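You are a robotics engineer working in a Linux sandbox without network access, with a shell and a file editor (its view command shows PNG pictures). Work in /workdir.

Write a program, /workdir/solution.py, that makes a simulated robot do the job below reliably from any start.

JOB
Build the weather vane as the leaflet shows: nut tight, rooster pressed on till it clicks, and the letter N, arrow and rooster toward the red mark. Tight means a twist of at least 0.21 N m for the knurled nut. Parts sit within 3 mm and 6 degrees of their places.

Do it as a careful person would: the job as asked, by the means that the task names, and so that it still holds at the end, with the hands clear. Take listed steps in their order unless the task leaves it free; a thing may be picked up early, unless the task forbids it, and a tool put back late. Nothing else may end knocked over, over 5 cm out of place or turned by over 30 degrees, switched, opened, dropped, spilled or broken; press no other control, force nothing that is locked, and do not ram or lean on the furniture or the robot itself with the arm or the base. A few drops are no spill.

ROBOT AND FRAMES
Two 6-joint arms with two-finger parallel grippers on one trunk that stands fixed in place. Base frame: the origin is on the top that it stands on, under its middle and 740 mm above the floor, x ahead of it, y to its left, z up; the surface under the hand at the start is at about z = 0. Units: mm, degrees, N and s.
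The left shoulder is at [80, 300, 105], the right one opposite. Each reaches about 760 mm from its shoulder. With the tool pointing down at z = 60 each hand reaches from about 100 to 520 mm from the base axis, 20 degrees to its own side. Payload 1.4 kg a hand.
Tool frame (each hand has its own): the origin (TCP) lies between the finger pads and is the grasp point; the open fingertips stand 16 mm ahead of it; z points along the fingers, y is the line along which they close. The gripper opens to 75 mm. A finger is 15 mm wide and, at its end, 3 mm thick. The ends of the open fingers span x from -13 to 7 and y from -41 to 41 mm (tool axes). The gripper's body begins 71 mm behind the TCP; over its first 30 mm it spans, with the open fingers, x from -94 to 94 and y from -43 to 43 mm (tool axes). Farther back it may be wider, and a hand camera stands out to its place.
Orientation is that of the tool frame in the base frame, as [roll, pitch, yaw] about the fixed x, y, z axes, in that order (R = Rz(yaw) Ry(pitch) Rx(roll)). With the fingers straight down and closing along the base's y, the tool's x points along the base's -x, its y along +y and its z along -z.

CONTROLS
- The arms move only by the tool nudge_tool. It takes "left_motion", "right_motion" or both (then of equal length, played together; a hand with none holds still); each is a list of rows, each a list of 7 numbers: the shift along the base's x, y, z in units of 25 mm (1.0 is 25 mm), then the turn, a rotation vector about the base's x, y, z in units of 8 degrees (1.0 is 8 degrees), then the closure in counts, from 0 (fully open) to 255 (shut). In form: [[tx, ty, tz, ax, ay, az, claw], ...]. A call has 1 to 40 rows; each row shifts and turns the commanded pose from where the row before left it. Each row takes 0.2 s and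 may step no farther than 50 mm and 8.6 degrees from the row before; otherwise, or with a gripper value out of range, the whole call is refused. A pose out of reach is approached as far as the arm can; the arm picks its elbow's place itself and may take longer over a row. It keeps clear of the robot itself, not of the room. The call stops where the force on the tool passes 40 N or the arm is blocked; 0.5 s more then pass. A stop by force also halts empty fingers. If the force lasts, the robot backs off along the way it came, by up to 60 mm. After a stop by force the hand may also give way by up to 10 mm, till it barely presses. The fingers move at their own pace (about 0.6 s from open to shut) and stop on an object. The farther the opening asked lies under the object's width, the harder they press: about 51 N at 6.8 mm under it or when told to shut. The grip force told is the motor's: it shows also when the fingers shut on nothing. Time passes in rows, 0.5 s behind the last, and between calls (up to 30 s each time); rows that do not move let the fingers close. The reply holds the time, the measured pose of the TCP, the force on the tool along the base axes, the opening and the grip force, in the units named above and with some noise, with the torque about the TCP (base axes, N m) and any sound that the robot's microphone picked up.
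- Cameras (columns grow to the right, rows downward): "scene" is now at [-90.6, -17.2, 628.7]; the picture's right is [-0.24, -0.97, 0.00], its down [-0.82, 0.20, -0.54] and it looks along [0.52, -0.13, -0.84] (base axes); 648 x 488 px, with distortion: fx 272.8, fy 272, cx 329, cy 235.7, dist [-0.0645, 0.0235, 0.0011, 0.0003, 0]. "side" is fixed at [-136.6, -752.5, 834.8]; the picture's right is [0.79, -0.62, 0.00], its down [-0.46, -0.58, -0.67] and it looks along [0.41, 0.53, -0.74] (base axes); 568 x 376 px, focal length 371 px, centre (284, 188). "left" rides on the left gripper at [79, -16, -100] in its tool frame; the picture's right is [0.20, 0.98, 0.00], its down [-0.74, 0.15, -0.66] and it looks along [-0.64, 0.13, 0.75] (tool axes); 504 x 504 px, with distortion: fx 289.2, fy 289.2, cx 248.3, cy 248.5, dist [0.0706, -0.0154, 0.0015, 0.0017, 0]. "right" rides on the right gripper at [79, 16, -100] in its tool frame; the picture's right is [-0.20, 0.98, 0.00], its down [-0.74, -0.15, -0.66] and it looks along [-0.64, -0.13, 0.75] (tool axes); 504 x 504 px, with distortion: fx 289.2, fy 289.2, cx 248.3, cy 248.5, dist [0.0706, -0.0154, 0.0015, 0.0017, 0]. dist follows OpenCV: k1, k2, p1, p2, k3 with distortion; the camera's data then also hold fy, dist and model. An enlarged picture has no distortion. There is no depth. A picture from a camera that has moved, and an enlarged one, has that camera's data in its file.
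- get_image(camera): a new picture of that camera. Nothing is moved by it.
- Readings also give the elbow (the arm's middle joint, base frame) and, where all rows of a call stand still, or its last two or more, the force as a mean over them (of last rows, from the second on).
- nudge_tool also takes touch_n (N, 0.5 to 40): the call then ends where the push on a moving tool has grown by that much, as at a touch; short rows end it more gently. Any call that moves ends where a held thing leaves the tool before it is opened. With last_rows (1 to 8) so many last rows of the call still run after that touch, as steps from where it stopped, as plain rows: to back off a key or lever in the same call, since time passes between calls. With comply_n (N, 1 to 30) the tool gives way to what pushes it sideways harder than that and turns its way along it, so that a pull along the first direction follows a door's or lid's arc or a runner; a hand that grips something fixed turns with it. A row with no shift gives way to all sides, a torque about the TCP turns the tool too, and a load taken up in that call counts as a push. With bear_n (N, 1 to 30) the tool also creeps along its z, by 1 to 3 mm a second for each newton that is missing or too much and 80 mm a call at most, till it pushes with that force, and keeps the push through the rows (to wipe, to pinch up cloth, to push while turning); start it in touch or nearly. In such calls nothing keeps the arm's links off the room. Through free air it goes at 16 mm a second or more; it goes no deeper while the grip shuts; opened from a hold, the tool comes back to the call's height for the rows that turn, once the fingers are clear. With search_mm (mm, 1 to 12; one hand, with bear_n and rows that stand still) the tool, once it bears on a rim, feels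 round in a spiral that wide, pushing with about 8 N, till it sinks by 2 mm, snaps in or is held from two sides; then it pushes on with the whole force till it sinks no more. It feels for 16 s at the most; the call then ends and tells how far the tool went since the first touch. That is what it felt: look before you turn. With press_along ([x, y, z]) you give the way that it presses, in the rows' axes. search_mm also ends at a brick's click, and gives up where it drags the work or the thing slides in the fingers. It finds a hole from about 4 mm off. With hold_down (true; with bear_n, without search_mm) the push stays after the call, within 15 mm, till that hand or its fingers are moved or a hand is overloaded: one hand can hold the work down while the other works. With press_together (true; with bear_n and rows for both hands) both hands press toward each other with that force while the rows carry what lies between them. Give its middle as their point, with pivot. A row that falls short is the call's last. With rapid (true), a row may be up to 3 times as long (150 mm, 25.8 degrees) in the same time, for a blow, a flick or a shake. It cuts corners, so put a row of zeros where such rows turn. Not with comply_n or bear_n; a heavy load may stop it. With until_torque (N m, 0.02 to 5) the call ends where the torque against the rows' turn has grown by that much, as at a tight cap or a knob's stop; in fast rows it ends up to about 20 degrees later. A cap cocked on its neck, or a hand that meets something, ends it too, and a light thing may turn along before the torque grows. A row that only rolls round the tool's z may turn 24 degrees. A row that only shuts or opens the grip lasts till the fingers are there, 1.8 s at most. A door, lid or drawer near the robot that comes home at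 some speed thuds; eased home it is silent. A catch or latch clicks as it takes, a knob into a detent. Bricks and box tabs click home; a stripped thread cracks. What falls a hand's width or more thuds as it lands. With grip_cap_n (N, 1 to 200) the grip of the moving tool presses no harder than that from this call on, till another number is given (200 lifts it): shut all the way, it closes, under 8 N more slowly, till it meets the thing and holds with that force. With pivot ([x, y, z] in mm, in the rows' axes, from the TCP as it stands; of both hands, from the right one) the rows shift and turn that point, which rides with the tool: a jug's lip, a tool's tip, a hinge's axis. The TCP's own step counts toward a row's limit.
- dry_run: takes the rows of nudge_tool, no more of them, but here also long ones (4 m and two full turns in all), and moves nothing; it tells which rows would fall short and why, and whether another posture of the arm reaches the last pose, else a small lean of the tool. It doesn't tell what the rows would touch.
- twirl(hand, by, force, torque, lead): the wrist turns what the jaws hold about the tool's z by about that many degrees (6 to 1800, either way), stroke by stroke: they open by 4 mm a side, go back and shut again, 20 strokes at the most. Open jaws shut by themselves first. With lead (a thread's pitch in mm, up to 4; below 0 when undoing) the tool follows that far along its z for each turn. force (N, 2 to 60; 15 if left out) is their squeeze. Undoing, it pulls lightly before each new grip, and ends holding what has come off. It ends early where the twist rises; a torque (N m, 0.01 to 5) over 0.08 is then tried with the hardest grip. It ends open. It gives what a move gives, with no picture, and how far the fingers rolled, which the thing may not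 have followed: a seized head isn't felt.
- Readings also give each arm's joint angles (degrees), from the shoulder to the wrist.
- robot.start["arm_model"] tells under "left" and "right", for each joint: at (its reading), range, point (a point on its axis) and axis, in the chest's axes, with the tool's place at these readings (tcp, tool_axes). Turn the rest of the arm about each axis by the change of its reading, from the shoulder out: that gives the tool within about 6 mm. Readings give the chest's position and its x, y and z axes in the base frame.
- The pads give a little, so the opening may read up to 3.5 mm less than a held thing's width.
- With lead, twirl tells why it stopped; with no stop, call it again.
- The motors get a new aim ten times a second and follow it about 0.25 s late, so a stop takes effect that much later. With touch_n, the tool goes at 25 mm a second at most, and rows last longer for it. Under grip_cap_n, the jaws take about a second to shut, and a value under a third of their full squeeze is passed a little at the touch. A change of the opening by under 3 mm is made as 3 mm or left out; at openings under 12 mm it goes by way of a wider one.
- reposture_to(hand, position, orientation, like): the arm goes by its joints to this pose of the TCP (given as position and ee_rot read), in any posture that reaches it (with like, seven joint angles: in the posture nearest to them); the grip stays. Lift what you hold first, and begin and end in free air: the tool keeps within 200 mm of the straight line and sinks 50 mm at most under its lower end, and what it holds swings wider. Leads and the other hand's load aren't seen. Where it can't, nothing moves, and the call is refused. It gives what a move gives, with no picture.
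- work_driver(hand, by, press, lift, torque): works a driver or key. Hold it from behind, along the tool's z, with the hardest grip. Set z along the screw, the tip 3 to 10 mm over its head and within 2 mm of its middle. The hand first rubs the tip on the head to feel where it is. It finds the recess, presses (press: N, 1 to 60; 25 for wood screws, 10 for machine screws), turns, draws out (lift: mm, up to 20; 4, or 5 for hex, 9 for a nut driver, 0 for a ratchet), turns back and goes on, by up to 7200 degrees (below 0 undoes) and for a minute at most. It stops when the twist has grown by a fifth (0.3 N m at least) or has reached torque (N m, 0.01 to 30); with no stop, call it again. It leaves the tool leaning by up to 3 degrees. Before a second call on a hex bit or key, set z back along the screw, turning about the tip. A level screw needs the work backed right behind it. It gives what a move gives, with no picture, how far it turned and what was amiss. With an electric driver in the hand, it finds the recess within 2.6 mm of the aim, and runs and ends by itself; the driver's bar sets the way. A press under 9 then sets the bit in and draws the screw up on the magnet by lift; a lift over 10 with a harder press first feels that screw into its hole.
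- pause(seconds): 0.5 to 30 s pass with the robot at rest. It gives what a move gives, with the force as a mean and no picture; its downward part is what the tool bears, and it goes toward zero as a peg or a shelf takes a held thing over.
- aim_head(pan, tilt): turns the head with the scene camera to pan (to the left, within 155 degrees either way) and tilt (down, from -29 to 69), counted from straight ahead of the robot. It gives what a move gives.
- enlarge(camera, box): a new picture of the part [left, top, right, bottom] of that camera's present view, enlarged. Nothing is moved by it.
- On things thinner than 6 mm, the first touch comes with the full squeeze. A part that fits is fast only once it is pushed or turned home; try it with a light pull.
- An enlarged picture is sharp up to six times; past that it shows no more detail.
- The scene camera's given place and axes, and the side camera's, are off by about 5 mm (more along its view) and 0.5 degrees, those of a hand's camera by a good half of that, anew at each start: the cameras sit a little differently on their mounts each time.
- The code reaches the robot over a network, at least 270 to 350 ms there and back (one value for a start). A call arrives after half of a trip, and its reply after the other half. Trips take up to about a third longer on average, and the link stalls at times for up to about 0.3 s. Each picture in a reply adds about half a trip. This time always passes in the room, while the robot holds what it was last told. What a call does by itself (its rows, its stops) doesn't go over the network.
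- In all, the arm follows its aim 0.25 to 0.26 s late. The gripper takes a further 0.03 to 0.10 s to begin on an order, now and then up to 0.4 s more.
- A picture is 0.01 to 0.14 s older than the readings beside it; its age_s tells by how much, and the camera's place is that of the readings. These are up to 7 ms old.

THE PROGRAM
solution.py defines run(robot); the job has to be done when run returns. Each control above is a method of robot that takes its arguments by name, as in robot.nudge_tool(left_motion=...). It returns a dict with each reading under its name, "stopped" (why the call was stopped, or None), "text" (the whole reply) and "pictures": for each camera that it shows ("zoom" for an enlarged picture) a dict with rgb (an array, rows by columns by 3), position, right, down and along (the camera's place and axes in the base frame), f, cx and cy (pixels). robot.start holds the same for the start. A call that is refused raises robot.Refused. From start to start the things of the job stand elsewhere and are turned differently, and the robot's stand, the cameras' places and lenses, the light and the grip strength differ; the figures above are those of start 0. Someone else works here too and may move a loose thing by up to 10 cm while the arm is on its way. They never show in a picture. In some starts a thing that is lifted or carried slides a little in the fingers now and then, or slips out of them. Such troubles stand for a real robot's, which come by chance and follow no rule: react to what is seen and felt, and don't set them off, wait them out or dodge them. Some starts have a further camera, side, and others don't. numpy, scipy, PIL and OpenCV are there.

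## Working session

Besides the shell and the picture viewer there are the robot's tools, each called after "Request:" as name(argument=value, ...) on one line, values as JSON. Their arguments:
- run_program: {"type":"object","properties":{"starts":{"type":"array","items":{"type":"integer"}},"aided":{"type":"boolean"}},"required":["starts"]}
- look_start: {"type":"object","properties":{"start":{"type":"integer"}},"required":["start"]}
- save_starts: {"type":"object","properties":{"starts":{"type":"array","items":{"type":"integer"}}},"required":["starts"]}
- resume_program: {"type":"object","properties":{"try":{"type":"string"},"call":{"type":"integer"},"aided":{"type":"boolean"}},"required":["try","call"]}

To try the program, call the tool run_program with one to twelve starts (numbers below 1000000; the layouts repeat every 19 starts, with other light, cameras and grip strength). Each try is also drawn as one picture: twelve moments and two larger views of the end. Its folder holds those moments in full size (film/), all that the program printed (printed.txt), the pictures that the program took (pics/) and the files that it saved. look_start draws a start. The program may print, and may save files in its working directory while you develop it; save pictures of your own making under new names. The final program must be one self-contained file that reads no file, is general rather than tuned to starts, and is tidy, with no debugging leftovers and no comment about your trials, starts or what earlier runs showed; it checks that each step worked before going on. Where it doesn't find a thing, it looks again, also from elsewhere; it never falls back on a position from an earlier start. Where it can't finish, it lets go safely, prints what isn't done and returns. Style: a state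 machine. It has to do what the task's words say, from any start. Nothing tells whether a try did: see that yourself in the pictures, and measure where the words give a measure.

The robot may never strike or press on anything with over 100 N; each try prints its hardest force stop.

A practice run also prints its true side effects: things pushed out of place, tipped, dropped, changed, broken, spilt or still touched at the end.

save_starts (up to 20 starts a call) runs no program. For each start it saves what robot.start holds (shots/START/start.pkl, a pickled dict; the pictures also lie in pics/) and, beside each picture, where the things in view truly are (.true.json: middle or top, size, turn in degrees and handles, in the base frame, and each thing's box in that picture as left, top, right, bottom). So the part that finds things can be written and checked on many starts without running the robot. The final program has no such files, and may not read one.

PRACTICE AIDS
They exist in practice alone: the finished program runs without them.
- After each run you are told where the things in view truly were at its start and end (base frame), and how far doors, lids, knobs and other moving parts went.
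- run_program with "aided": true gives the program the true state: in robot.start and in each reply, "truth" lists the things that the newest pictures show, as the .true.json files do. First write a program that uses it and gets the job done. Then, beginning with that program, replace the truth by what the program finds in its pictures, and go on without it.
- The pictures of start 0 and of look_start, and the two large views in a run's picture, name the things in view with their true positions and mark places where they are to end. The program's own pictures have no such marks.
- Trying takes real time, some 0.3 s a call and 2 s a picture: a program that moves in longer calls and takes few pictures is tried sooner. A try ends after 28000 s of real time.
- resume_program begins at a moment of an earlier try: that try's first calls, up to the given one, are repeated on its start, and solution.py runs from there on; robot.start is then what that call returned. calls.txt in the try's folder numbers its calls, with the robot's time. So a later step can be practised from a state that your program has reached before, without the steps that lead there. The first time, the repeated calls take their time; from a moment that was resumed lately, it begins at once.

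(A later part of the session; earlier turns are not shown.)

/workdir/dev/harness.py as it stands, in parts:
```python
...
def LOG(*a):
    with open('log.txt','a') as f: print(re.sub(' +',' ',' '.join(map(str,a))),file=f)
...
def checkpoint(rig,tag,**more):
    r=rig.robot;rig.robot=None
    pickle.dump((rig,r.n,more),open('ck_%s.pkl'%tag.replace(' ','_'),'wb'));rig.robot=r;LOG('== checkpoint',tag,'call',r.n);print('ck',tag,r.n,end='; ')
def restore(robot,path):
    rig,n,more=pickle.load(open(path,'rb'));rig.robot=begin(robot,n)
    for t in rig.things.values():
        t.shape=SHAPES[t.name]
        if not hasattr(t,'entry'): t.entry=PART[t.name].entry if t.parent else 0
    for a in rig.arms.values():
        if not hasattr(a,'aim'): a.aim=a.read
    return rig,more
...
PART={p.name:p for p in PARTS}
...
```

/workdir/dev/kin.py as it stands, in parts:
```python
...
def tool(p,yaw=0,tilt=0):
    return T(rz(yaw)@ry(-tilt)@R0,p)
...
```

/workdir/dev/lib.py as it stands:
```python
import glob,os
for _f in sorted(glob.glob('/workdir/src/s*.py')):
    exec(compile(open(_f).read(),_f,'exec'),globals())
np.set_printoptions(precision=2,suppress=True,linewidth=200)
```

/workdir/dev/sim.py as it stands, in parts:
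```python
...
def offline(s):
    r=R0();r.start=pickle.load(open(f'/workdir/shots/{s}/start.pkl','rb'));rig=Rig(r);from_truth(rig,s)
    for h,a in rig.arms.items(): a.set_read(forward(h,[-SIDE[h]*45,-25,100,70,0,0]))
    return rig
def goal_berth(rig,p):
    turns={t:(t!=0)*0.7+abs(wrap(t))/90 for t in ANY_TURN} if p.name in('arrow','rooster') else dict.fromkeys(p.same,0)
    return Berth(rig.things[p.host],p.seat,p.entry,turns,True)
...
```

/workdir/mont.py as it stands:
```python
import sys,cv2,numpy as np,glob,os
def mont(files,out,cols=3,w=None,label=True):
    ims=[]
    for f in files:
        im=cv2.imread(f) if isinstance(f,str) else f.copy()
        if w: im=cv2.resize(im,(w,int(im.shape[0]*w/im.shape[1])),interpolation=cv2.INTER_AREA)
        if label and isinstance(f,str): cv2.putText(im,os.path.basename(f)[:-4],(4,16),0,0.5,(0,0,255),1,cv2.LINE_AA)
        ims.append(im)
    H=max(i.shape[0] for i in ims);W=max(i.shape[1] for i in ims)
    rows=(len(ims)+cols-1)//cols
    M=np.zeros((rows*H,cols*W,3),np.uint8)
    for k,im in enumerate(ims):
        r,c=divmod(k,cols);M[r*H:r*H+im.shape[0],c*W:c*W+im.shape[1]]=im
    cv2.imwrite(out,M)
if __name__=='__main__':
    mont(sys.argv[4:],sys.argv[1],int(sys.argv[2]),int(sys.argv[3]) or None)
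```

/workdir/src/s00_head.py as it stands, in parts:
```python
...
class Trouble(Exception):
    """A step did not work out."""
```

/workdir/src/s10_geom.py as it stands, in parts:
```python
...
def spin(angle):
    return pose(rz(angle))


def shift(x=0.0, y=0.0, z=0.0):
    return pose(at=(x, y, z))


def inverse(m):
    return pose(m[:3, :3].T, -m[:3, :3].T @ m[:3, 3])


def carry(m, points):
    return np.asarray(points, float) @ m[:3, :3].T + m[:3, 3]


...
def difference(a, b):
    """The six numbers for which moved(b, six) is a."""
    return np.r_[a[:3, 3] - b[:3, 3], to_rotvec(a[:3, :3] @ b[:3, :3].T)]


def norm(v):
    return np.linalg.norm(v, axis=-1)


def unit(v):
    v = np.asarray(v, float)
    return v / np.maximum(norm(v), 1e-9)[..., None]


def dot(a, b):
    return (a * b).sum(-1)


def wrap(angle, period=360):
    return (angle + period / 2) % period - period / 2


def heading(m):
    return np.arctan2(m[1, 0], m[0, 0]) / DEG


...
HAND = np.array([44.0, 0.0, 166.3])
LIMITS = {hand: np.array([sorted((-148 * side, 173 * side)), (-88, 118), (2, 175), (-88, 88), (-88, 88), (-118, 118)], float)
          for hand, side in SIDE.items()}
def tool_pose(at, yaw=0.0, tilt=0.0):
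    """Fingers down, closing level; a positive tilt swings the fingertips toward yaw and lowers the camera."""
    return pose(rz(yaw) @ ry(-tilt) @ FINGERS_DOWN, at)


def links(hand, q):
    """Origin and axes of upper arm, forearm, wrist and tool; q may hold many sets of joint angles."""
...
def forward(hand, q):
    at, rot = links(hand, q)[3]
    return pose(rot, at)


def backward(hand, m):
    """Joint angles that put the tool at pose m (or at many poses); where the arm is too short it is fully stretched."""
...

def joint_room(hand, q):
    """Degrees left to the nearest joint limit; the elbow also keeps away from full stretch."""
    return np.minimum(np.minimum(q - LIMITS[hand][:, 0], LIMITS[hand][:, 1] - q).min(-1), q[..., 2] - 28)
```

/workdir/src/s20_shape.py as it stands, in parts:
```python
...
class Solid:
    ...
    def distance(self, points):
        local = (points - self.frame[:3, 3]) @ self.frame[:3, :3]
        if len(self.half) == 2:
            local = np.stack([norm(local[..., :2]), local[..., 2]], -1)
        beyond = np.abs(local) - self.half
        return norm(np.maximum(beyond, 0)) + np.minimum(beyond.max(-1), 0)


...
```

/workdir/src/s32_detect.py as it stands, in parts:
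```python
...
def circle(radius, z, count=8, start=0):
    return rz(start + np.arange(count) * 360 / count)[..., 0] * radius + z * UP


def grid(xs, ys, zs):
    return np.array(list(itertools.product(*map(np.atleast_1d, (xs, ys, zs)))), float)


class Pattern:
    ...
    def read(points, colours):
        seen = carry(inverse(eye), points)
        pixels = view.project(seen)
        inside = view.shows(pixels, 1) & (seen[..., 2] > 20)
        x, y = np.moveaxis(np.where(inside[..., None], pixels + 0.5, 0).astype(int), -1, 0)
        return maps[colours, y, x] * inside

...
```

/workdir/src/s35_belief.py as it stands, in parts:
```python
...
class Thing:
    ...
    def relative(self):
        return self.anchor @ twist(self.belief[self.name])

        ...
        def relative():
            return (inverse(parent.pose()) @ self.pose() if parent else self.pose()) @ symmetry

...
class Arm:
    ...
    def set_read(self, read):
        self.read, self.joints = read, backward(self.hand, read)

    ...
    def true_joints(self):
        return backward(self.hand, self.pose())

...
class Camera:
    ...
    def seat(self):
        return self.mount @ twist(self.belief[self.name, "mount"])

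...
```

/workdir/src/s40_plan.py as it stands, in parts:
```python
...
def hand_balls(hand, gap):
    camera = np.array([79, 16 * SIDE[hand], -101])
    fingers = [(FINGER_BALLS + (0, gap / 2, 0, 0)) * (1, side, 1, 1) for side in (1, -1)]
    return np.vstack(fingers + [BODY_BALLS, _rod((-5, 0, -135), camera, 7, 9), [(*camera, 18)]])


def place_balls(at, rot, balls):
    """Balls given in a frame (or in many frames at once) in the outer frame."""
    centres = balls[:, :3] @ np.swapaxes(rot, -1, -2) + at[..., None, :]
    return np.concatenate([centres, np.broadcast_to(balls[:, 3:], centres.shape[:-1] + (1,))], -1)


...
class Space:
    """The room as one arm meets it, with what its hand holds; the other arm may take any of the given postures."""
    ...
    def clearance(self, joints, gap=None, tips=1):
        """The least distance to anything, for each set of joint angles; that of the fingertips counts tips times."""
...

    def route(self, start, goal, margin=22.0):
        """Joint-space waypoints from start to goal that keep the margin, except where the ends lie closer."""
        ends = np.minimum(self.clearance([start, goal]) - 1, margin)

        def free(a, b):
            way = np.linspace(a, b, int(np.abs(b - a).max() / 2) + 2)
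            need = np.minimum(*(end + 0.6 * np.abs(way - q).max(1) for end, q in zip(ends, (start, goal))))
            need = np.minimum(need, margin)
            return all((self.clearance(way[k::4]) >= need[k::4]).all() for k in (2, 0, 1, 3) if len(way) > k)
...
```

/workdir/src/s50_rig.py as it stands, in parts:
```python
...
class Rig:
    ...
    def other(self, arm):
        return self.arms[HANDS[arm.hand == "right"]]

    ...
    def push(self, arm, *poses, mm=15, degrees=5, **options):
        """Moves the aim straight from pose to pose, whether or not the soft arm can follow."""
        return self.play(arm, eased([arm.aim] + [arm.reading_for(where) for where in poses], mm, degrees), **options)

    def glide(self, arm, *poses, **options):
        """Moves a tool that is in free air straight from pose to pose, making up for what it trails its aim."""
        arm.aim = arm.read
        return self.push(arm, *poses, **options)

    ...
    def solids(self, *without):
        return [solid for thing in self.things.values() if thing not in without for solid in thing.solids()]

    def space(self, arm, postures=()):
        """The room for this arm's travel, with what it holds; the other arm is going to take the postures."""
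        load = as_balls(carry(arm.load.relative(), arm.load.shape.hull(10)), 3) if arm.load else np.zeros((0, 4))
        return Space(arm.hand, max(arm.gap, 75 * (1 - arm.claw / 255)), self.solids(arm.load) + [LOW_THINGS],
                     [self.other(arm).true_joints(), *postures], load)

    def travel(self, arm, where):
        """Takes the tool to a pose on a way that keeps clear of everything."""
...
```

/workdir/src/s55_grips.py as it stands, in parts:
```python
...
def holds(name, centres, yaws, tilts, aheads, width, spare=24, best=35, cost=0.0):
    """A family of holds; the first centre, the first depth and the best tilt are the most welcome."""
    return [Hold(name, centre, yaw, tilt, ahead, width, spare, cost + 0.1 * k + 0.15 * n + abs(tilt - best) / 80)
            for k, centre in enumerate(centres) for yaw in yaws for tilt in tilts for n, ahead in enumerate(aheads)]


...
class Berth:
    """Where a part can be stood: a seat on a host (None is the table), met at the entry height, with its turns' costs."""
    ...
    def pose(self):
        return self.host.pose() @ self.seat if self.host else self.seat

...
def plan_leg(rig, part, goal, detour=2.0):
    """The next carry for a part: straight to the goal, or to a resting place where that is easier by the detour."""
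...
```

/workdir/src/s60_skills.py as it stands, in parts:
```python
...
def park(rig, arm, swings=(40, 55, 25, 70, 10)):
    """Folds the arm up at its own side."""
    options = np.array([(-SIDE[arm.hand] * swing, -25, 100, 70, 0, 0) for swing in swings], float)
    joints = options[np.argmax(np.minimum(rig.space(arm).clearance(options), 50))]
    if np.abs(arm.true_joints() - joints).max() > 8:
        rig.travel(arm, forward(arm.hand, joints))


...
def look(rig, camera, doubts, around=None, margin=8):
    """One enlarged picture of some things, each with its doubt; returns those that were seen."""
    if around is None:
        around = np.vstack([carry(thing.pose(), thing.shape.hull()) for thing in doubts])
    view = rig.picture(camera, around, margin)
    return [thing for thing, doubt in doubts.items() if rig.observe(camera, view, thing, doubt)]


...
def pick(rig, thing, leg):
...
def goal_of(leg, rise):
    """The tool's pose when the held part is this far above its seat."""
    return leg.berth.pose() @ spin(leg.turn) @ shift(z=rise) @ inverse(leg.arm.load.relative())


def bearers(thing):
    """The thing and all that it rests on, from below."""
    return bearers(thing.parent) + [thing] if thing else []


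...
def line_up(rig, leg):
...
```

View /workdir/runs/015_start9/film.png

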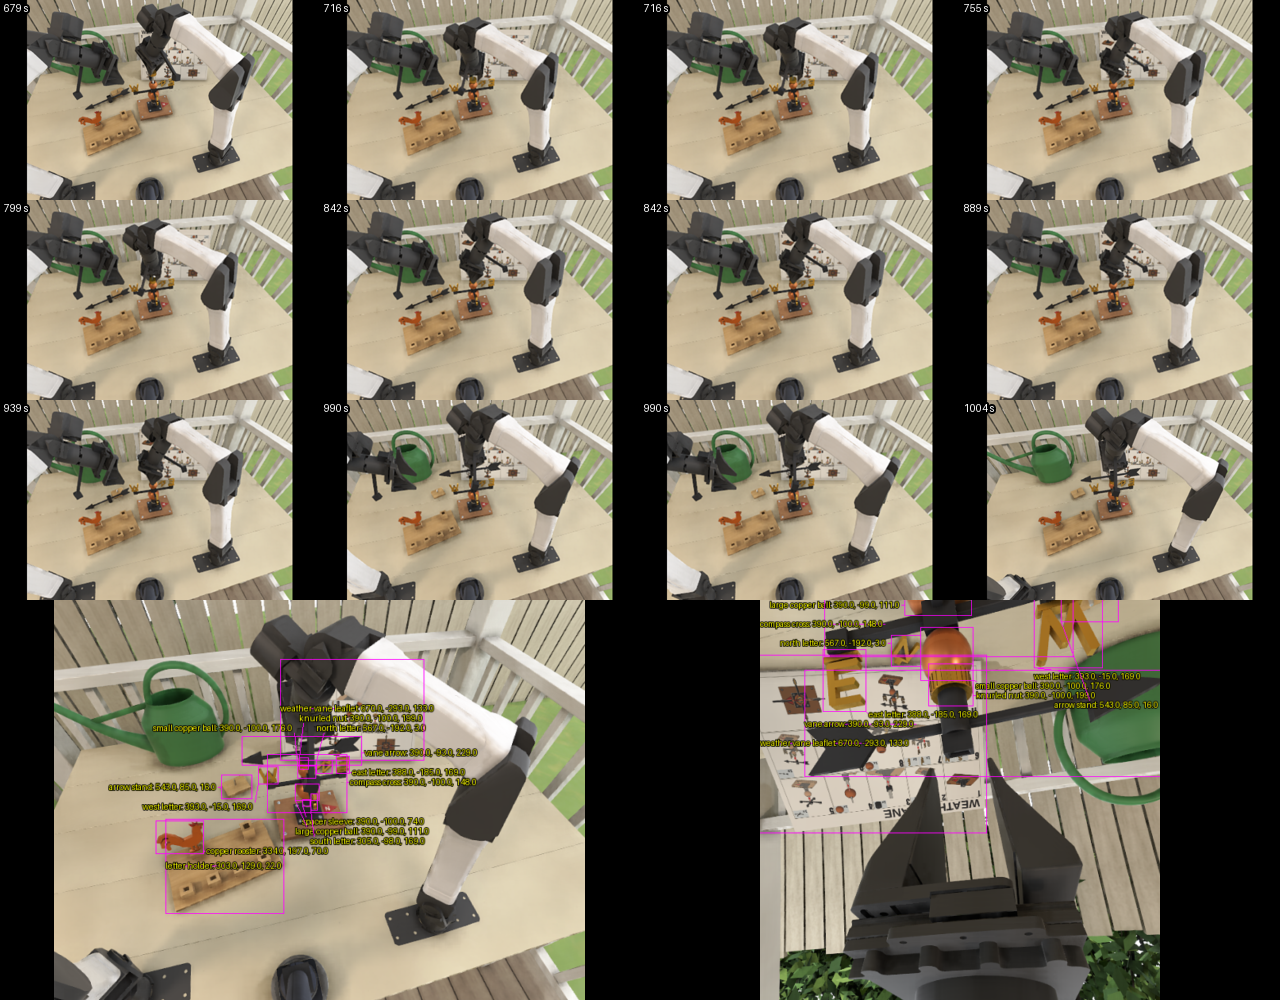

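```bash
cd /workdir && python3 mont.py v/a.png 4 320 $(ls runs/002_start7/pics/*.png | head -12) && ls runs/002_start7/pics/*.png | head -12
```

```text
runs/002_start7/pics/000_left.png
runs/002_start7/pics/000_right.png
runs/002_start7/pics/000_scene.png
runs/002_start7/pics/000_side.png
runs/002_start7/pics/001_zoom.png
runs/002_start7/pics/002_zoom.png
runs/002_start7/pics/003_zoom.png
runs/002_start7/pics/004_zoom.png
runs/002_start7/pics/005_zoom.png
runs/002_start7/pics/006_zoom.png
runs/002_start7/pics/007_zoom.png
runs/002_start7/pics/008_zoom.png
```

View /workdir/v/a.png

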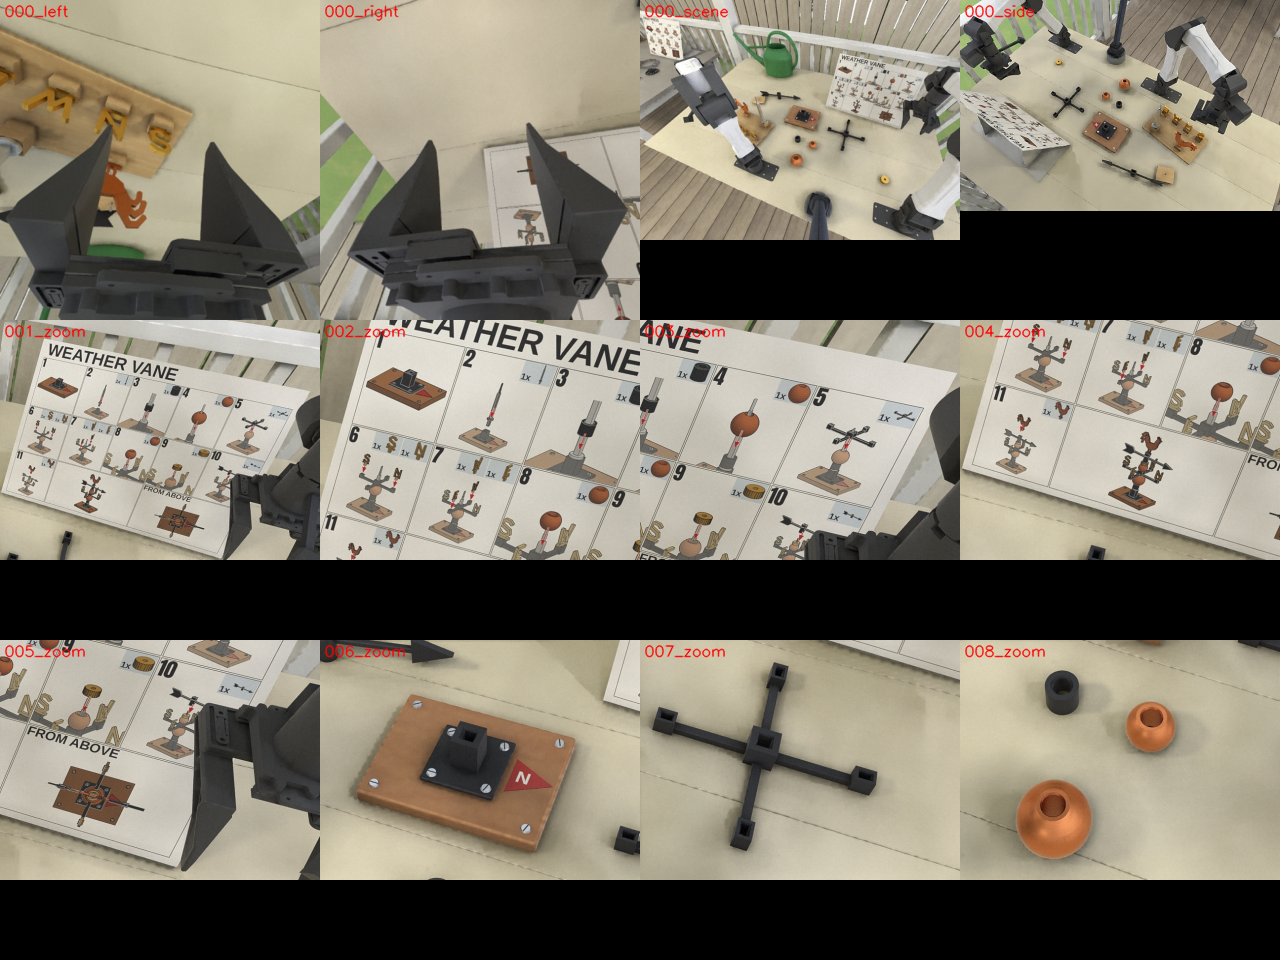

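```bash
cd /workdir/dev && cat > r1.py <<'EOF'
from harness import *
rig,n,more=pickle.load(open('/workdir/runs/015_start9/ck_arrow.pkl','rb'))
for t in rig.things.values(): t.shape=SHAPES[t.name]
L=rig.arms['left'];L.set_read(forward('left',[40,-25,100,70,0,0]))
part=PART['rooster'];th=rig.things['rooster']
leg=plan_leg(rig,part,goal_berth(rig,part));arm=leg.arm
sp=rig.space(arm);a=arm.true_joints();b=backward(arm.hand,th.pose()@leg.hold.tool@STANDOFF)
print(a,b,sp.clearance([a,b]))
for q in (a,b):
  for j in range(6):
    print(j,np.round(sp.clearance(q+np.eye(6)[j]*np.array([-30,-20,-10,-5,-2,2,5,10,20,30])[:,None])))
for t in rig.things.values():
    s=Space(arm.hand,30,t.solids());s.solids=t.solids();print(t.name,np.round(s.clearance([a,b])),end='; ')
EOF
python3 r1.py
```

```text
[ 42.35   5.65  67.16  75.26 -28.32 -36.44] [50.92 40.89 58.26 51.15 30.04 41.1 ] [25.09 14.15]
0 [52. 24. 16. 13. 19. 29. 36. 57. 57. 57.]
1 [ 45.  53.  57.  54.  36.  13.  -1. -12. -15. -26.]
2 [ 57.  57.  57.  43.  31.  19.  16.  20.  -6. -10.]
3 [57. 57. 31. 23. 23. 25. 27. 38. 57. 57.]
4 [57. 40. 22. 21. 23. 25. 25. 29. 50. 57.]
5 [24. 24. 24. 25. 25. 25. 25. 24. 24. 24.]
0 [  9. -10.  -9. -11.   0.  -0.  -1.  31.  47. -12.]
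1 [  55.   47.   26.   18.   14.   13.    4.  -23.  -89. -172.]
2 [ 28.  11.  24.   1.   9.   8.  -1.  -8. -25. -59.]
3 [44. 30. -2. -1.  8.  8. -1.  6. 20. 21.]
4 [-12.  -3.  -3.   2.   9.   9.   2.  -6.  11.  20.]
5 [-6. -4.  5. 10. 12. 12. 10.  5. -4. -6.]
sleeve [179.  90.]; large ball [129.  87.]; cross [106.  28.]; small ball [76. 90.]; arrow [25. 22.]; nut [63. 90.]; holder [179.  67.]; leaflet [179.  90.]; stand [179.  90.]; can [179.  90.]; mast [43. 90.]; rooster [179.  12.]; S [85. 90.]; N [179.  90.]; W [87. 31.]; E [90. 90.]; base [179.  90.]; 
```

```bash
cd /workdir && python3 - <<'EOF'
import re
p='src/s40_plan.py';s=open(p).read()
i=s.index('    def route(self')
s=s[:i]+'''    def way_out(self, joints, margin):
        """Postures along the straight line by which the tool best backs out of a tight spot."""
        tool, best, most = forward(self.hand, joints), [joints], self.clearance(joints)[0]
        for direction in (-tool[:3, 2], unit(UP - tool[:3, 2]), UP, unit(UP + tool[:3, 0]), -tool[:3, 2] * (1, 1, 0)):
            if most >= margin:
                break
            way = backward(self.hand, np.array([shift(*direction * mm) @ tool for mm in range(0, 130, 8)]))
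            clear, room = self.clearance(way), joint_room(self.hand, way)
            usable = np.cumprod((clear > min(clear[0] - 1.5, 8)) & (room > min(room[0] - 0.5, 2)))
            last = np.argmax(np.where(usable, np.minimum(clear, margin), -np.inf))
            if clear[last] > most + 2:
                best, most = list(way[:last + 1]), clear[last]
        return best[:-1:4] + best[-1:]

    def route(self, start, goal):
        """Joint-space waypoints from start to goal that keep clear of everything, or None."""
        out, back = self.way_out(start, 26), self.way_out(goal, 26)
        for margin in (22, 12):
            if way := self.connect(out[-1], back[-1], margin):
                return out[1:] + way + back[-2::-1]
        return None

    def connect(self, start, goal, margin):
        """Waypoints that keep the margin, except near an end that lies closer; two random trees grow toward each other."""
        ends = np.minimum(self.clearance([start, goal]) - 1, margin)

        def free(a, b):
            way = np.linspace(a, b, int(np.abs(b - a).max() / 2) + 2)
            need = np.minimum(*(end + 0.5 * np.abs(way - q).max(1) for end, q in zip(ends, (start, goal))))
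            need = np.minimum(need, margin)
            return all((self.clearance(way[k::4]) >= need[k::4]).all() for k in (2, 0, 1, 3) if len(way) > k)

        if free(start, goal):
            return [goal]
        random = np.random.default_rng(0)
        low = np.maximum(LIMITS[self.hand][:, 0] + 3, np.minimum(start, goal) - 50)
        high = np.minimum(LIMITS[self.hand][:, 1] - 3, np.maximum(start, goal) + 50)
        low[2] = max(low[2], 30)
        trees = [[start]], [[goal]]
        for turn in range(1200):
            mine, theirs = trees[turn % 2], trees[1 - turn % 2]
            aim = random.uniform(low, high)
            branch = min(mine, key=lambda way: norm(way[-1] - aim))
            new = branch[-1] + (aim - branch[-1]) * min(1, random.uniform(6, 45) / norm(aim - branch[-1]))
            if not free(branch[-1], new):
                continue
            mine.append(branch + [new])
            meeting = min(theirs, key=lambda way: norm(way[-1] - new))
            if free(new, meeting[-1]):
                way = (mine[-1] + meeting[::-1])[::1 if turn % 2 == 0 else -1]
                short = [0]
                while short[-1] < len(way) - 1:
                    short.append(next(k for k in range(len(way) - 1, short[-1], -1)
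                                      if k == short[-1] + 1 or free(way[short[-1]], way[k])))
                return [way[k] for k in short[1:]]
        return None


'''
open(p,'w').write(s)
EOF
cd dev && cat >> r1.py <<'EOF'
t0=time.time();w=sp.route(a,b);print();print(np.array(w),sp.clearance(w),time.time()-t0)
EOF
python3 r1.py | tail -8
cat > r2.py <<'EOF'
from sim import *
FIN=holds("arrow",[(-90,0,32),(104,0,28),(-80,0,32)],(0,180),range(10,80,6),(4,),4)
for s in range(19):
    rig=offline(s)
    for p in PARTS: rig.things[p.name].put(rig.things[p.host],p.seat,ON_TABLE)
    ar=rig.things['arrow'];o=''
    for h in range(-180,180,15):
        ar.put(rig.things['mast'],PART['arrow'].seat@spin(h),ON_TABLE)
        best=0;who=''
        for arm in rig.arms.values():
            sp=Space(arm.hand,28,rig.solids())
            T=ar.pose()@np.array([x.tool for x in FIN]);W=np.stack([T,T@shift(z=-35)],1)
            room=arm.room(W).min(1)
            for k in np.argsort(-room)[:8]:
                if room[k]>best:
                    v=min(room[k],sp.clearance(backward(arm.hand,W[k]),28,4).min())
                    if v>best: best,who=v,arm.hand[0]
        o+=('|' if h==0 else ' ')+'%s%2d'%(who or ' ',best)
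    print('%2d'%s,o,flush=True)
EOF
python3 r2.py
```

```text
4 [-12.  -3.  -3.   2.   9.   9.   2.  -6.  11.  20.]
5 [-6. -4.  5. 10. 12. 12. 10.  5. -4. -6.]
sleeve [179.  90.]; large ball [129.  87.]; cross [106.  28.]; small ball [76. 90.]; arrow [25. 22.]; nut [63. 90.]; holder [179.  67.]; leaflet [179.  90.]; stand [179.  90.]; can [179.  90.]; mast [43. 90.]; rooster [179.  12.]; S [85. 90.]; N [179.  90.]; W [87. 31.]; E [90. 90.]; base [179.  90.]; 
[[ 43.08   5.77  65.36  77.27 -28.71 -37.15]
 [ 46.67   3.42  59.25  66.08 -13.52 -15.51]
 [ 50.92  45.82  36.59  67.9   30.04  41.1 ]
 [ 50.92  42.58  48.01  59.71  30.04  41.1 ]
 [ 50.92  40.89  58.26  51.15  30.04  41.1 ]] [32.91 57.35 22.65 14.48 14.15] 0.11174368858337402
 0  l11 l12 l11 l11 l11 l11   0   0   0   0   0 l12|l12 l12 l12 l12 l12 l12 r11 r11 r12 r12 r11 l11
 1  l11 l12 l12 l12 l11 l 5   0   0   0   0 l 2 l12|l12 l12 l12 l12 l12 l11 r11 r11 r12 r11   0 l11
 2  r11   0 l11 l11 l11 l11   0   0 r11 r11 r11   0|l 0 l12 l12 l12 l12 l12 l12 r12 r12 r12 r12 r12
 3  l12 l12 l11   0   0   0   0   0 l11 l12 l12 l12|l12 l12 l12 r11 r12 r12 r12 r11 l11 l12 l12 l12
 4  l11 l11 l11 l11 l11   0   0   0   0   0   0   0|l12 l12 l12 l11 r11 r11 r12 r12 r11   0   0 l 3
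 5  l12 l12 l12 l12 l11 l 6   0   0   0   0   0 l11|l12 l12 l12 l12 l12 l11 r12 r12   0   0   0 l11
 6  l12 l12 l12 l12 l12 l11   0   0   0   0   0 l11|l12 l12 l12 l12 l12 r12 r12 r12 r11 r12   0 l11
 7  r12 r11   0   0   0   0   0 r11 r12 r12 r12 r12|r12 r11   0 l11 l11 l12 l11 r11 r12 r12 r12 r12
 8  l11 l11 l12 l12 l12 l11 l11   0   0   0   0 l11|l12 l12 l12 l12 l12 l12 r12 r11 r12 r11 r12 r11
 9  l11 l11 l12 l12 l12 l11 l11   0   0   0   0 l 8|l12 l12 l12 l12 l12 l12 r12 r11 r12 r11 r12 r11
10  l11 l12 l12 l12 l11 l11 l11   0   0   0   0 l11|l12 l12 l12 l12 l12 l12 l11 r12 r12 r11 r12 r10
11  l11 l12 l12 l12 l11 l11   0   0   0   0   0 l11|l12 l12 l12 l12 l12 l12   0 r11 r12 r11   0 l11
12  r12   0   0   0   0   0 r11 r11 r11 r12 r11 r11|r11 l11 l12 l12 l12 l12 l12 r12 r12 r12 r12 r12
13  l11 l12 l12 l12 l11 l11 l11   0   0   0   0 l 8|l12 l12 l12 l12 l12 l12 l12 r11 r12 r11 r12 r11
14  r11   0 l11 l12 l11 l11   0   0 r11 r11 r11   0|l11 l12 l12 l12 l12 l12 r12 r12 r12 r12 r12 r12
15  r11   0 l11 l11 l11   0   0   0 r12 r11 r11   0|l12 l12 l12 l12 l12 l12 l12 r12 r12 r12 r12 r12
16  r11   0 l12 l11 l11   0   0   0 r11 r11 r11   0|l12 l12 l12 l12 l12 l12 r11 r12 r12 r12 r12 r12
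17  l11 l11 l12 l12 l11 l11 l11   0   0   0   0 l11|l12 l12 l12 l12 l12 l12 l11 r11 r12 r11 r11 r 9
18  l12 l12 l12 l12 l12 l12   0   0   0   0   0 l11|l12 l12 l12 l12 l12 r11 r12 r12 r11 r11   0 l11
```

```bash
cd /workdir && cat > src/s65_turn.py <<'EOF'
def about(frame, angles, tool):
    """The tool's poses as it turns, with a frame, about that frame's upright axis."""
    return np.array([frame @ spin(angle) for angle in angles]) @ tool


@functools.lru_cache
def prods(way):
    """Tool poses, in the arrow's frame, at which the shut fingertips touch one of its fins to turn it this way (1 or -1)."""
    solids = SHAPES["arrow"].solids + [solid.at(shift(z=46)) for solid in SHAPES["rooster"].solids]
    balls, found = hand_balls("right", 0), []
    for x, slant, tilt in grid((-88, 102), range(-90, 91, 30), (25, 35, 45, 57, 70)):
        tool = tool_pose((x, 0, 21), 90 * way * np.sign(x) + slant, tilt) @ shift(z=-14)
        tools = about(np.eye(4), -way * np.arange(0, 12, 0.2), tool)
        centres = place_balls(tools[:, :3, 3], tools[:, :3, :3], balls)[..., :3]
        apart = np.min([solid.distance(centres) for solid in solids], 0) - balls[:, 3]
        touch = np.argmax(apart.min(1) > 0)
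        if touch and apart[touch, balls[:, 2] < -40].min() > 6:
            found.append(tools[touch])
    return np.array(found)


def plan_swing(rig, angle):
    """The arm and the tool poses of the push that turns the arrow farthest toward this angle."""
    arrow, way = rig.things["arrow"], np.sign(angle)
    turning = [thing for thing in rig.things.values() if arrow in bearers(thing)]
    angles = np.r_[-12 * way, -6 * way, np.linspace(0, angle, int(abs(angle) / 6) + 2)]
    where, still = arrow.pose(), rig.solids(*turning)
    rooms = [still + [solid.at(where @ spin(turn) @ inverse(where)) for thing in turning for solid in thing.solids()]
             for turn in angles[2:]]
    poses = about(where, angles, prods(way)[:, None])
    best, most = (None, None), 0
    for arm in rig.arms.values():
        slack = np.minimum.accumulate(arm.room(poses), 1)[:, 2:]
        bounds = np.where(slack > 4, np.abs(angles[2:]) + np.minimum(slack, 20), 0)
        for k in np.argsort(-bounds.max(1)):
            if bounds[k].max() <= most:
                break
            joints, clear = backward(arm.hand, poses[k]), np.inf
            for n in np.flatnonzero(bounds[k]):
                clear = min(clear, Space(arm.hand, 0, still).clearance(joints[n + 2])[0],
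                            3 * Space(arm.hand, 0, rooms[n]).clearance(joints[n])[0])
                if clear < 12:
                    break
                if n and (worth := bounds[k, n] - max(30 - clear, 0)) > most:
                    best, most = (arm, poses[k, :n + 3]), worth
    return best
EOF
cd dev && cat > r2.py <<'EOF'
from sim import *
print(len(prods(1)),len(prods(-1)))
for s in range(19):
    rig=offline(s);t0=time.time()
    for p in PARTS: rig.things[p.name].put(rig.things[p.host],p.seat,ON_TABLE)
    ar=rig.things['arrow'];o=''
    for h in (-150,-120,-90,-60,-30,-5,5,30,60,90,120,150):
        ar.put(rig.things['mast'],PART['arrow'].seat@spin(h),ON_TABLE)
        arm,P=plan_swing(rig,-h)
        o+=' %4d:%s'%(h,'%s%3d/%2d'%(arm.hand[0],abs(wrap(heading(P[-1])-heading(P[2]))),arm.room(P).min()) if arm else '   --  ')
    print('%2d'%s,o,'%.0fs'%(time.time()-t0),flush=True)
EOF
python3 r2.py
```

```text
33 33
 0  -150:l 80/21 -120:l 80/23  -90:l 78/15  -60:l 54/23  -30:r 30/19   -5:r  5/21    5:l  5/34   30:l 30/34   60:r 60/34   90:r 78/19  120:r 80/ 7  150:l 75/27 2s
 1  -150:l 69/27 -120:l 74/14  -90:l 90/19  -60:l 60/25  -30:r 30/21   -5:r  5/19    5:l  5/35   30:l 30/32   60:r 60/19   90:r 45/16  120:l 45/16  150:l 75/18 1s
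 2  -150:l 75/19 -120:l 74/19  -90:l 90/ 7  -60:r 60/20  -30:r 30/20   -5:r  5/23    5:l  5/34   30:l 30/34   60:r 59/20   90:r 90/20  120:r 97/18  150:r 69/19 2s
 3  -150:l 80/15 -120:r 85/ 8  -90:r 84/19  -60:r 60/23  -30:r 29/29   -5:r  5/22    5:r  5/24   30:r 30/24   60:r 60/23   90:r 78/18  120:l 68/26  150:r 92/20 1s
 4  -150:l 57/19 -120:l 40/25  -90:r 39/19  -60:r 60/19  -30:r 30/22   -5:r  4/23    5:r  5/51   30:r 30/33   60:r 60/20   90:r 78/ 4  120:r 28/20  150:r 57/21 1s
 5  -150:l 69/17 -120:l 57/21  -90:l 45/18  -60:r 49/ 4  -30:r 30/23   -5:r  4/19    5:r  5/47   30:r 30/37   60:r 60/20   90:r 61/ 6  120:l 17/23  150:l 46/25 1s
 6  -150:l 75/25 -120:l 68/22  -90:r 61/13  -60:r 54/22  -30:r 30/25   -5:r  4/20    5:l  5/28   30:r 30/49   60:r 60/19   90:r 56/19  120:r 57/19  150:l 51/17 1s
 7  -150:r 51/25 -120:l 51/17  -90:l 50/18  -60:r 60/25  -30:l 29/20   -5:l  4/20    5:l  5/42   30:l 30/36   60:l 59/16   90:l 61/19  120:r 68/23  150:r 74/27 1s
 8  -150:l 92/19 -120:l 85/22  -90:l 78/25  -60:r 60/19  -30:r 30/25   -5:r  4/23    5:l  5/25   30:l 30/25   60:r 60/40   90:r 84/19  120:r 79/19  150:r 86/10 1s
 9  -150:l 92/19 -120:l 85/22  -90:l 78/27  -60:l 54/20  -30:r 30/25   -5:r  4/23    5:l  5/25   30:l 30/25   60:r 60/41   90:r 84/19  120:r 79/19  150:r 86/ 9 1s
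10  -150:l 92/19 -120:l 85/22  -90:l 78/26  -60:l 54/20  -30:r 30/24   -5:r  4/23    5:l  5/26   30:l 30/26   60:r 60/40   90:r 84/18  120:r 79/18  150:r 86/ 5 1s
11  -150:l 75/26 -120:l 80/17  -90:l 73/21  -60:l 60/35  -30:r 30/22   -5:r  4/18    5:l  5/32   30:l 30/32   60:r 60/30   90:r 78/15  120:l 40/21  150:l 69/23 1s
12  -150:l 75/19 -120:l 74/19  -90:l 78/16  -60:r 60/19  -30:r 30/30   -5:r  5/22    5:l  5/33   30:l 30/33   60:l 60/20   90:r 90/22  120:r 97/19  150:l 86/20 1s
13  -150:l 92/19 -120:l 85/22  -90:l 84/19  -60:l 59/20  -30:r 30/26   -5:r  4/22    5:l  5/26   30:l 30/26   60:r 60/42   90:r 78/20  120:r 79/14  150:r 80/16 1s
14  -150:l 75/16 -120:l 68/20  -90:l 90/20  -60:r 60/24  -30:r 30/19   -5:r  4/20    5:l  5/37   30:l 30/31   60:r 60/35   90:r 90/18  120:r 74/19  150:r 75/20 2s
15  -150:l 75/18 -120:l 68/20  -90:l 90/19  -60:r 60/26  -30:r 30/19   -5:r  4/19    5:l  5/36   30:l 30/32   60:r 60/30   90:r 90/19  120:r 74/17  150:r 75/19 2s
16  -150:l 69/18 -120:l 68/19  -90:l 90/19  -60:r 60/27  -30:r 30/18   -5:r  4/19    5:l  5/36   30:l 30/31   60:r 60/31   90:r 90/19  120:r 68/20  150:l 86/19 2s
17  -150:l 92/19 -120:l 85/23  -90:l 78/27  -60:l 54/22  -30:r 30/24   -5:r  4/22    5:l  5/27   30:l 30/27   60:r 60/40   90:r 84/15  120:r 79/15  150:r 80/ 9 1s
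18  -150:l 75/25 -120:l 68/24  -90:r 61/13  -60:r 60/16  -30:r 30/24   -5:r  4/21    5:l  5/29   30:r 30/50   60:l 60/27   90:r 56/19  120:r 57/19  150:l 51/19 1s
```

```bash
cd /workdir && cat >> src/s10_geom.py <<'EOF'
EOF
python3 - <<'EOF'
p='/workdir/src/s10_geom.py';s=open(p).read()
s=s.replace('''def joint_room(hand, q):''','''def give(hand, q, point):
    """Degrees by which the joints' aims must lead for each newton pressed down at a point (given in the tool's frame)."""
    at, rot = links(hand, q[..., None, :] + np.r_[np.zeros((1, 6)), 0.01 * np.eye(6)])[3]
    height = at[..., 2] + dot(rot[..., 2, :], point[..., None, :])
    return (height[..., :1] - height[..., 1:]) / 0.01 / 1000 / DEG ** 2 / STIFFNESS


def joint_room(hand, q):''')
s=s.replace('''LIMITS = {''','''STIFFNESS = np.array([500, 500, 500, 10, 10, 10])  # N m to the radian
LIMITS = {''')
open(p,'w').write(s)
EOF
cat >> src/s65_turn.py <<'EOF'


def swing(rig, wanted, slack):
    """Turns the arrow on its pin until its heading on the base is the wanted one."""
    arrow, base = rig.things["arrow"], rig.things["base"]
    for _ in range(10):
        off = wrap(wanted - heading(inverse(base.pose()) @ arrow.pose()))
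        if abs(off) < slack:
            return
        arm, poses = plan_swing(rig, off)
        if arm is None:
            arm, poses = plan_swing(rig, off - 360 * np.sign(off))
        if arm is None:
            raise Trouble("no hand reaches the arrow")
        park(rig, rig.other(arm))
        arm.claw = 255
        rig.travel(arm, poses[0])
        rig.glide(arm, *poses[1:], mm=6, degrees=3.5)
        turned = heading(inverse(poses[2]) @ poses[2] @ inverse(arrow.pose()) @ arrow.pose())
        turned = heading(inverse(arrow.pose()) @ arm.pose() @ inverse(poses[2]) @ arrow.pose())
        arrow.put(arrow.parent, arrow.relative() @ spin(turned), (0.5, 0.5, 0.3, 1, 1, 6), arrow.entry)
        rig.glide(arm, about(arrow.pose(), [-10 * np.sign(turned)], inverse(arrow.pose()) @ arm.pose())[0], mm=10)
        for camera in (rig.cameras[arm.hand], rig.cameras["scene"]):
            look(rig, camera, {arrow: np.array([0, 0, 0, 0, 0, 15])})
EOF
sed -i '/turned = heading(inverse(poses\[2\]) @ poses/d' src/s65_turn.py
cat > solution.py <<'EOF'
import sys;sys.path.insert(0,'/workdir/dev')
from harness import *
def run(robot):
    rig,more=restore(robot,'/workdir/runs/015_start9/ck_arrow.pkl')
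    T=rig.things
    h0=heading(inverse(T['base'].pose())@T['arrow'].pose());LOG('h0',h0)
    swing(rig,h0+120,3)
    LOG('SEAT arrow',heading(inverse(T['base'].pose())@T['arrow'].pose()))
    checkpoint(rig,'swung')
    part=PART['rooster'];th=T['rooster']
    leg=plan_leg(rig,part,Berth(T['arrow'],part.seat,part.entry,{0:0},True));arm=leg.arm
    LOG('PLAN',arm.hand,leg.hold.tilt,leg.hold.width,leg.side,leg.turn,leg.cost)
    park(rig,rig.other(arm));pick(rig,th,leg)
    cams=line_up(rig,leg)
    checkpoint(rig,'lined rooster',leg=leg)
    for rise in (7,2,-1):
        rig.push(arm,goal_of(leg,rise),mm=4)
        off=difference(arm.pose(),goal_of(leg,rise));LOG('rise',rise,off)
    for c in cams: look(rig,c,{th:SLID,T['arrow']:NUDGED},carry(th.pose(),circle(30,0)),20)
    LOG('SEAT',difference(inverse(T['arrow'].pose())@th.pose(),part.seat))
    checkpoint(rig,'in rooster',leg=leg)
    print('give',give(arm.hand,arm.joints,th.relative()[:3,3]),arm.joints)
EOF
cd dev && python3 -c "
from sim import *
print(give('right',np.array([30,10,50,70,0,0.]),np.array([20,0,30.])))"
```

```text
[ 0.    0.05  0.04  0.95 -0.   -0.  ]
```

Request:
resume_program(try="015_start9", call=544)

```text
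start 9: the program crashed; ended at 1054 s after 17 calls; force stops 0; side effects: none; picture: runs/016_start9/film.png
truly, at the start (base frame, mm): vane mast middle [366.0, 63.0, 115.0], turned -77.0 degrees; spacer sleeve middle [275.0, -77.0, 13.0], turned -78.0 degrees; large copper ball middle [307.0, -560.0, 25.0], turned -151.0 degrees; compass cross middle [288.0, -260.0, 12.0], turned 33.0 degrees; north letter middle [253.0, 149.0, 41.0], turned -77.0 degrees; east letter middle [281.0, 32.0, 41.0], turned -77.0 degrees; south letter middle [239.0, 207.0, 41.0], turned -77.0 degrees; west letter middle [267.0, 90.0, 41.0], turned -77.0 degrees; small copper ball middle [461.0, -396.0, 16.0], turned -63.0 degrees; vane arrow middle [491.0, 136.0, 23.0], turned 109.0 degrees; knurled nut middle [261.0, -434.0, 7.0], turned -79.0 degrees; copper rooster middle [334.0, 198.0, 70.0], turned -77.0 degrees; letter holder middle [304.0, 130.0, 22.0], turned -77.0 degrees; weather vane leaflet middle [670.0, -293.0, 133.0], turned -104.0 degrees; arrow stand middle [543.0, 85.0, 16.0], turned -71.0 degrees; porch watering can middle [740.0, 300.0, 151.0], turned -85.0 degrees
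truly, at the end (base frame, mm): vane mast middle [390.0, -100.0, 128.0], turned -91.0 degrees; spacer sleeve middle [390.0, -100.0, 74.0], turned -84.0 degrees; large copper ball middle [390.0, -99.0, 111.0], turned -89.0 degrees; compass cross middle [390.0, -100.0, 148.0], turned -2.0 degrees; north letter middle [567.0, -192.0, 3.0], turned 39.0 degrees; east letter middle [388.0, -185.0, 169.0], turned 88.0 degrees; south letter middle [305.0, -98.0, 169.0], turned -2.0 degrees; west letter middle [392.0, -15.0, 169.0], turned -92.0 degrees; small copper ball middle [390.0, -100.0, 176.0], turned -16.0 degrees; vane arrow middle [384.0, -103.0, 229.0], turned -150.0 degrees; knurled nut middle [390.0, -100.0, 199.0], turned -14.0 degrees; copper rooster middle [334.0, 197.0, 70.0], turned -77.0 degrees; letter holder middle [303.0, 129.0, 22.0], turned -77.0 degrees; arrow stand middle [543.0, 85.0, 16.0], turned -71.0 degrees; porch watering can middle [740.0, 300.0, 151.0], turned -85.0 degrees
ck swung 556; Traceback (most recent call last):
  File "<frozen runpy>", line 203, in _run_module_as_main
  File "<frozen runpy>", line 88, in _run_code
  File "solution.py", line 13, in run
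    park(rig,rig.other(arm));pick(rig,th,leg)
                             ~~~~^^^^^^^^^^^^
  File "/workdir/src/s60_skills.py", line 74, in pick
    raise Trouble(f"the {thing.name} is not where it was")
lib.Trouble: the rooster is not where it was
```

```bash
cd /workdir && cut -c1-220 runs/016_start9/log.txt; python3 mont.py v/a.png 3 420 runs/016_start9/ov/*.jpg
```

```text
h0 179.02688992014265
#545 t1004.5 l n19 d[-145.9 311.2 -31.4 35.3 25. 124.3] c0 -> p[230.1, 440.8, 236.4] F[1.6, -0.3, 1.0] M[-0.06, 0.02, -0.01] gap74.8/0 
#546 t1009.4 r n20 d[ -8. -84.5 -46.8 3.7 -22. -21.3] c255 -> p[349.0, -175.6, 243.2] F[-0.7, 1.1, 0.8] M[-0.05, 0.05, -0.08] gap0.0/40 
#547 t1016.7 r n32 d[129.2 59.7 -8. -4.4 -2.2 103.5] c255 -> p[479.2, -117.1, 234.8] F[-5.1, 0.4, -2.8] M[0.02, 0.0, -0.02] gap0.0/40 
#548 t1018.7 r n5 d[ -4.9 -15.2 2.2 0.2 -0. -10.1] c255 -> p[475.2, -131.2, 237.3] F[1.5, 0.4, -0.7] M[-0.03, -0.01, 0.0] gap0.0/40 
 @549 arrow found 0.62 n451 off[ 3.1 -0.4 1. -0.9 -2.3 -1.4] sd[ 1.6 1.4 1.8 3.6 14.8 5.6] cpu0.1
 @550 arrow found 0.19 n754 off[ 1.5 0.1 -0.7 0.3 -9.7 -11.2] sd[ 1. 0.8 4. 0.4 9.8 11.4] cpu0.2
#551 t1025.0 r n19 d[-230.9 -320.3 15.3 -19.7 31.3 -113. ] c255 -> p[245.8, -450.7, 253.3] F[1.2, -0.1, -0.5] M[-0.03, -0.02, 0.02] gap0.0/40 
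#552 t1029.9 l n20 d[ 72.2 -488.6 -3.8 -8.1 -9.1 -120. ] c255 -> p[303.3, -44.5, 234.1] F[0.7, 0.5, 1.0] M[0.04, 0.07, -0.02] gap0.0/41 
#553 t1034.0 l n16 d[ -2.8 -78.3 0.4 2.9 -3. 43.1] c255 -> p[299.7, -124.2, 234.6] F[-1.0, 3.9, -2.7] M[-0.05, -0.01, -0.04] gap0.0/40 
#554 t1035.6 l n4 d[ -4.9 17.7 -0.9 -0.5 0.6 -10. ] c255 -> p[294.8, -105.7, 231.4] F[0.9, -4.5, 2.0] M[0.03, 0.02, 0.01] gap0.0/41 
 @555 arrow found 0.75 n614 off[2.5 0.4 1. 0.1 1.3 0.5] sd[ 1.6 1.4 1.8 2.6 15.9 1.9] cpu0.2
 @556 arrow found 0.61 n62 off[ 0.9 1. -2.5 0.9 0. -0.2] sd[ 1. 0.8 4. 0.5 9.8 11.3] cpu0.1
SEAT arrow -60.158308098135834
== checkpoint swung call 556
PLAN right 46 6 0 0 0.1875751090555295
#557 t1041.9 l n20 d[-66.8 549.6 5.7 0.8 8.4 87.6] c255 -> p[229.5, 444.0, 239.3] F[0.8, 0.5, 0.7] M[0.03, 0.04, 0.05] gap0.0/41 
#558 t1051.0 r n40 d[ 96.1 612.1 -137.5 24. -24.4 136.4] c153 -> p[340.0, 159.7, 116.7] F[0.9, 0.6, 1.6] M[0.0, 0.01, 0.03] gap30.0/0 
 @559 holder found 0.62 n168 off[ 2.5 -2.4 3. 0.5 0.5 0. ] sd[1.6 1.4 1.6 0.3 0.3 0.3] cpu0.1
 @559 rooster found 0.57 n362 off[-0. 0.6 0.8 0.2 -5.6 2.9] sd[4. 1.1 4.1 1.2 4. 1.1] cpu0.1
#560 t1053.6 r n5 d[ -2.4 26.5 -21.2 -0.8 2.9 -4.9] c153 -> p[337.1, 185.8, 95.1] F[-1.5, -2.9, -1.1] M[-0.03, 0.01, 0.01] gap30.0/0 
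 @561 holder found 0.63 n166 off[ 0.6 -1.3 0.8 -0.3 0. -0. ] sd[0.6 0.8 0.8 0.2 0.2 0.2] cpu0.0
 @561 rooster found 0.44 n587 off[-0.1 0.7 -1.5 0.8 -0.4 0.4] sd[3.9 1.1 4.1 1.3 3.9 1.1] cpu0.1
```

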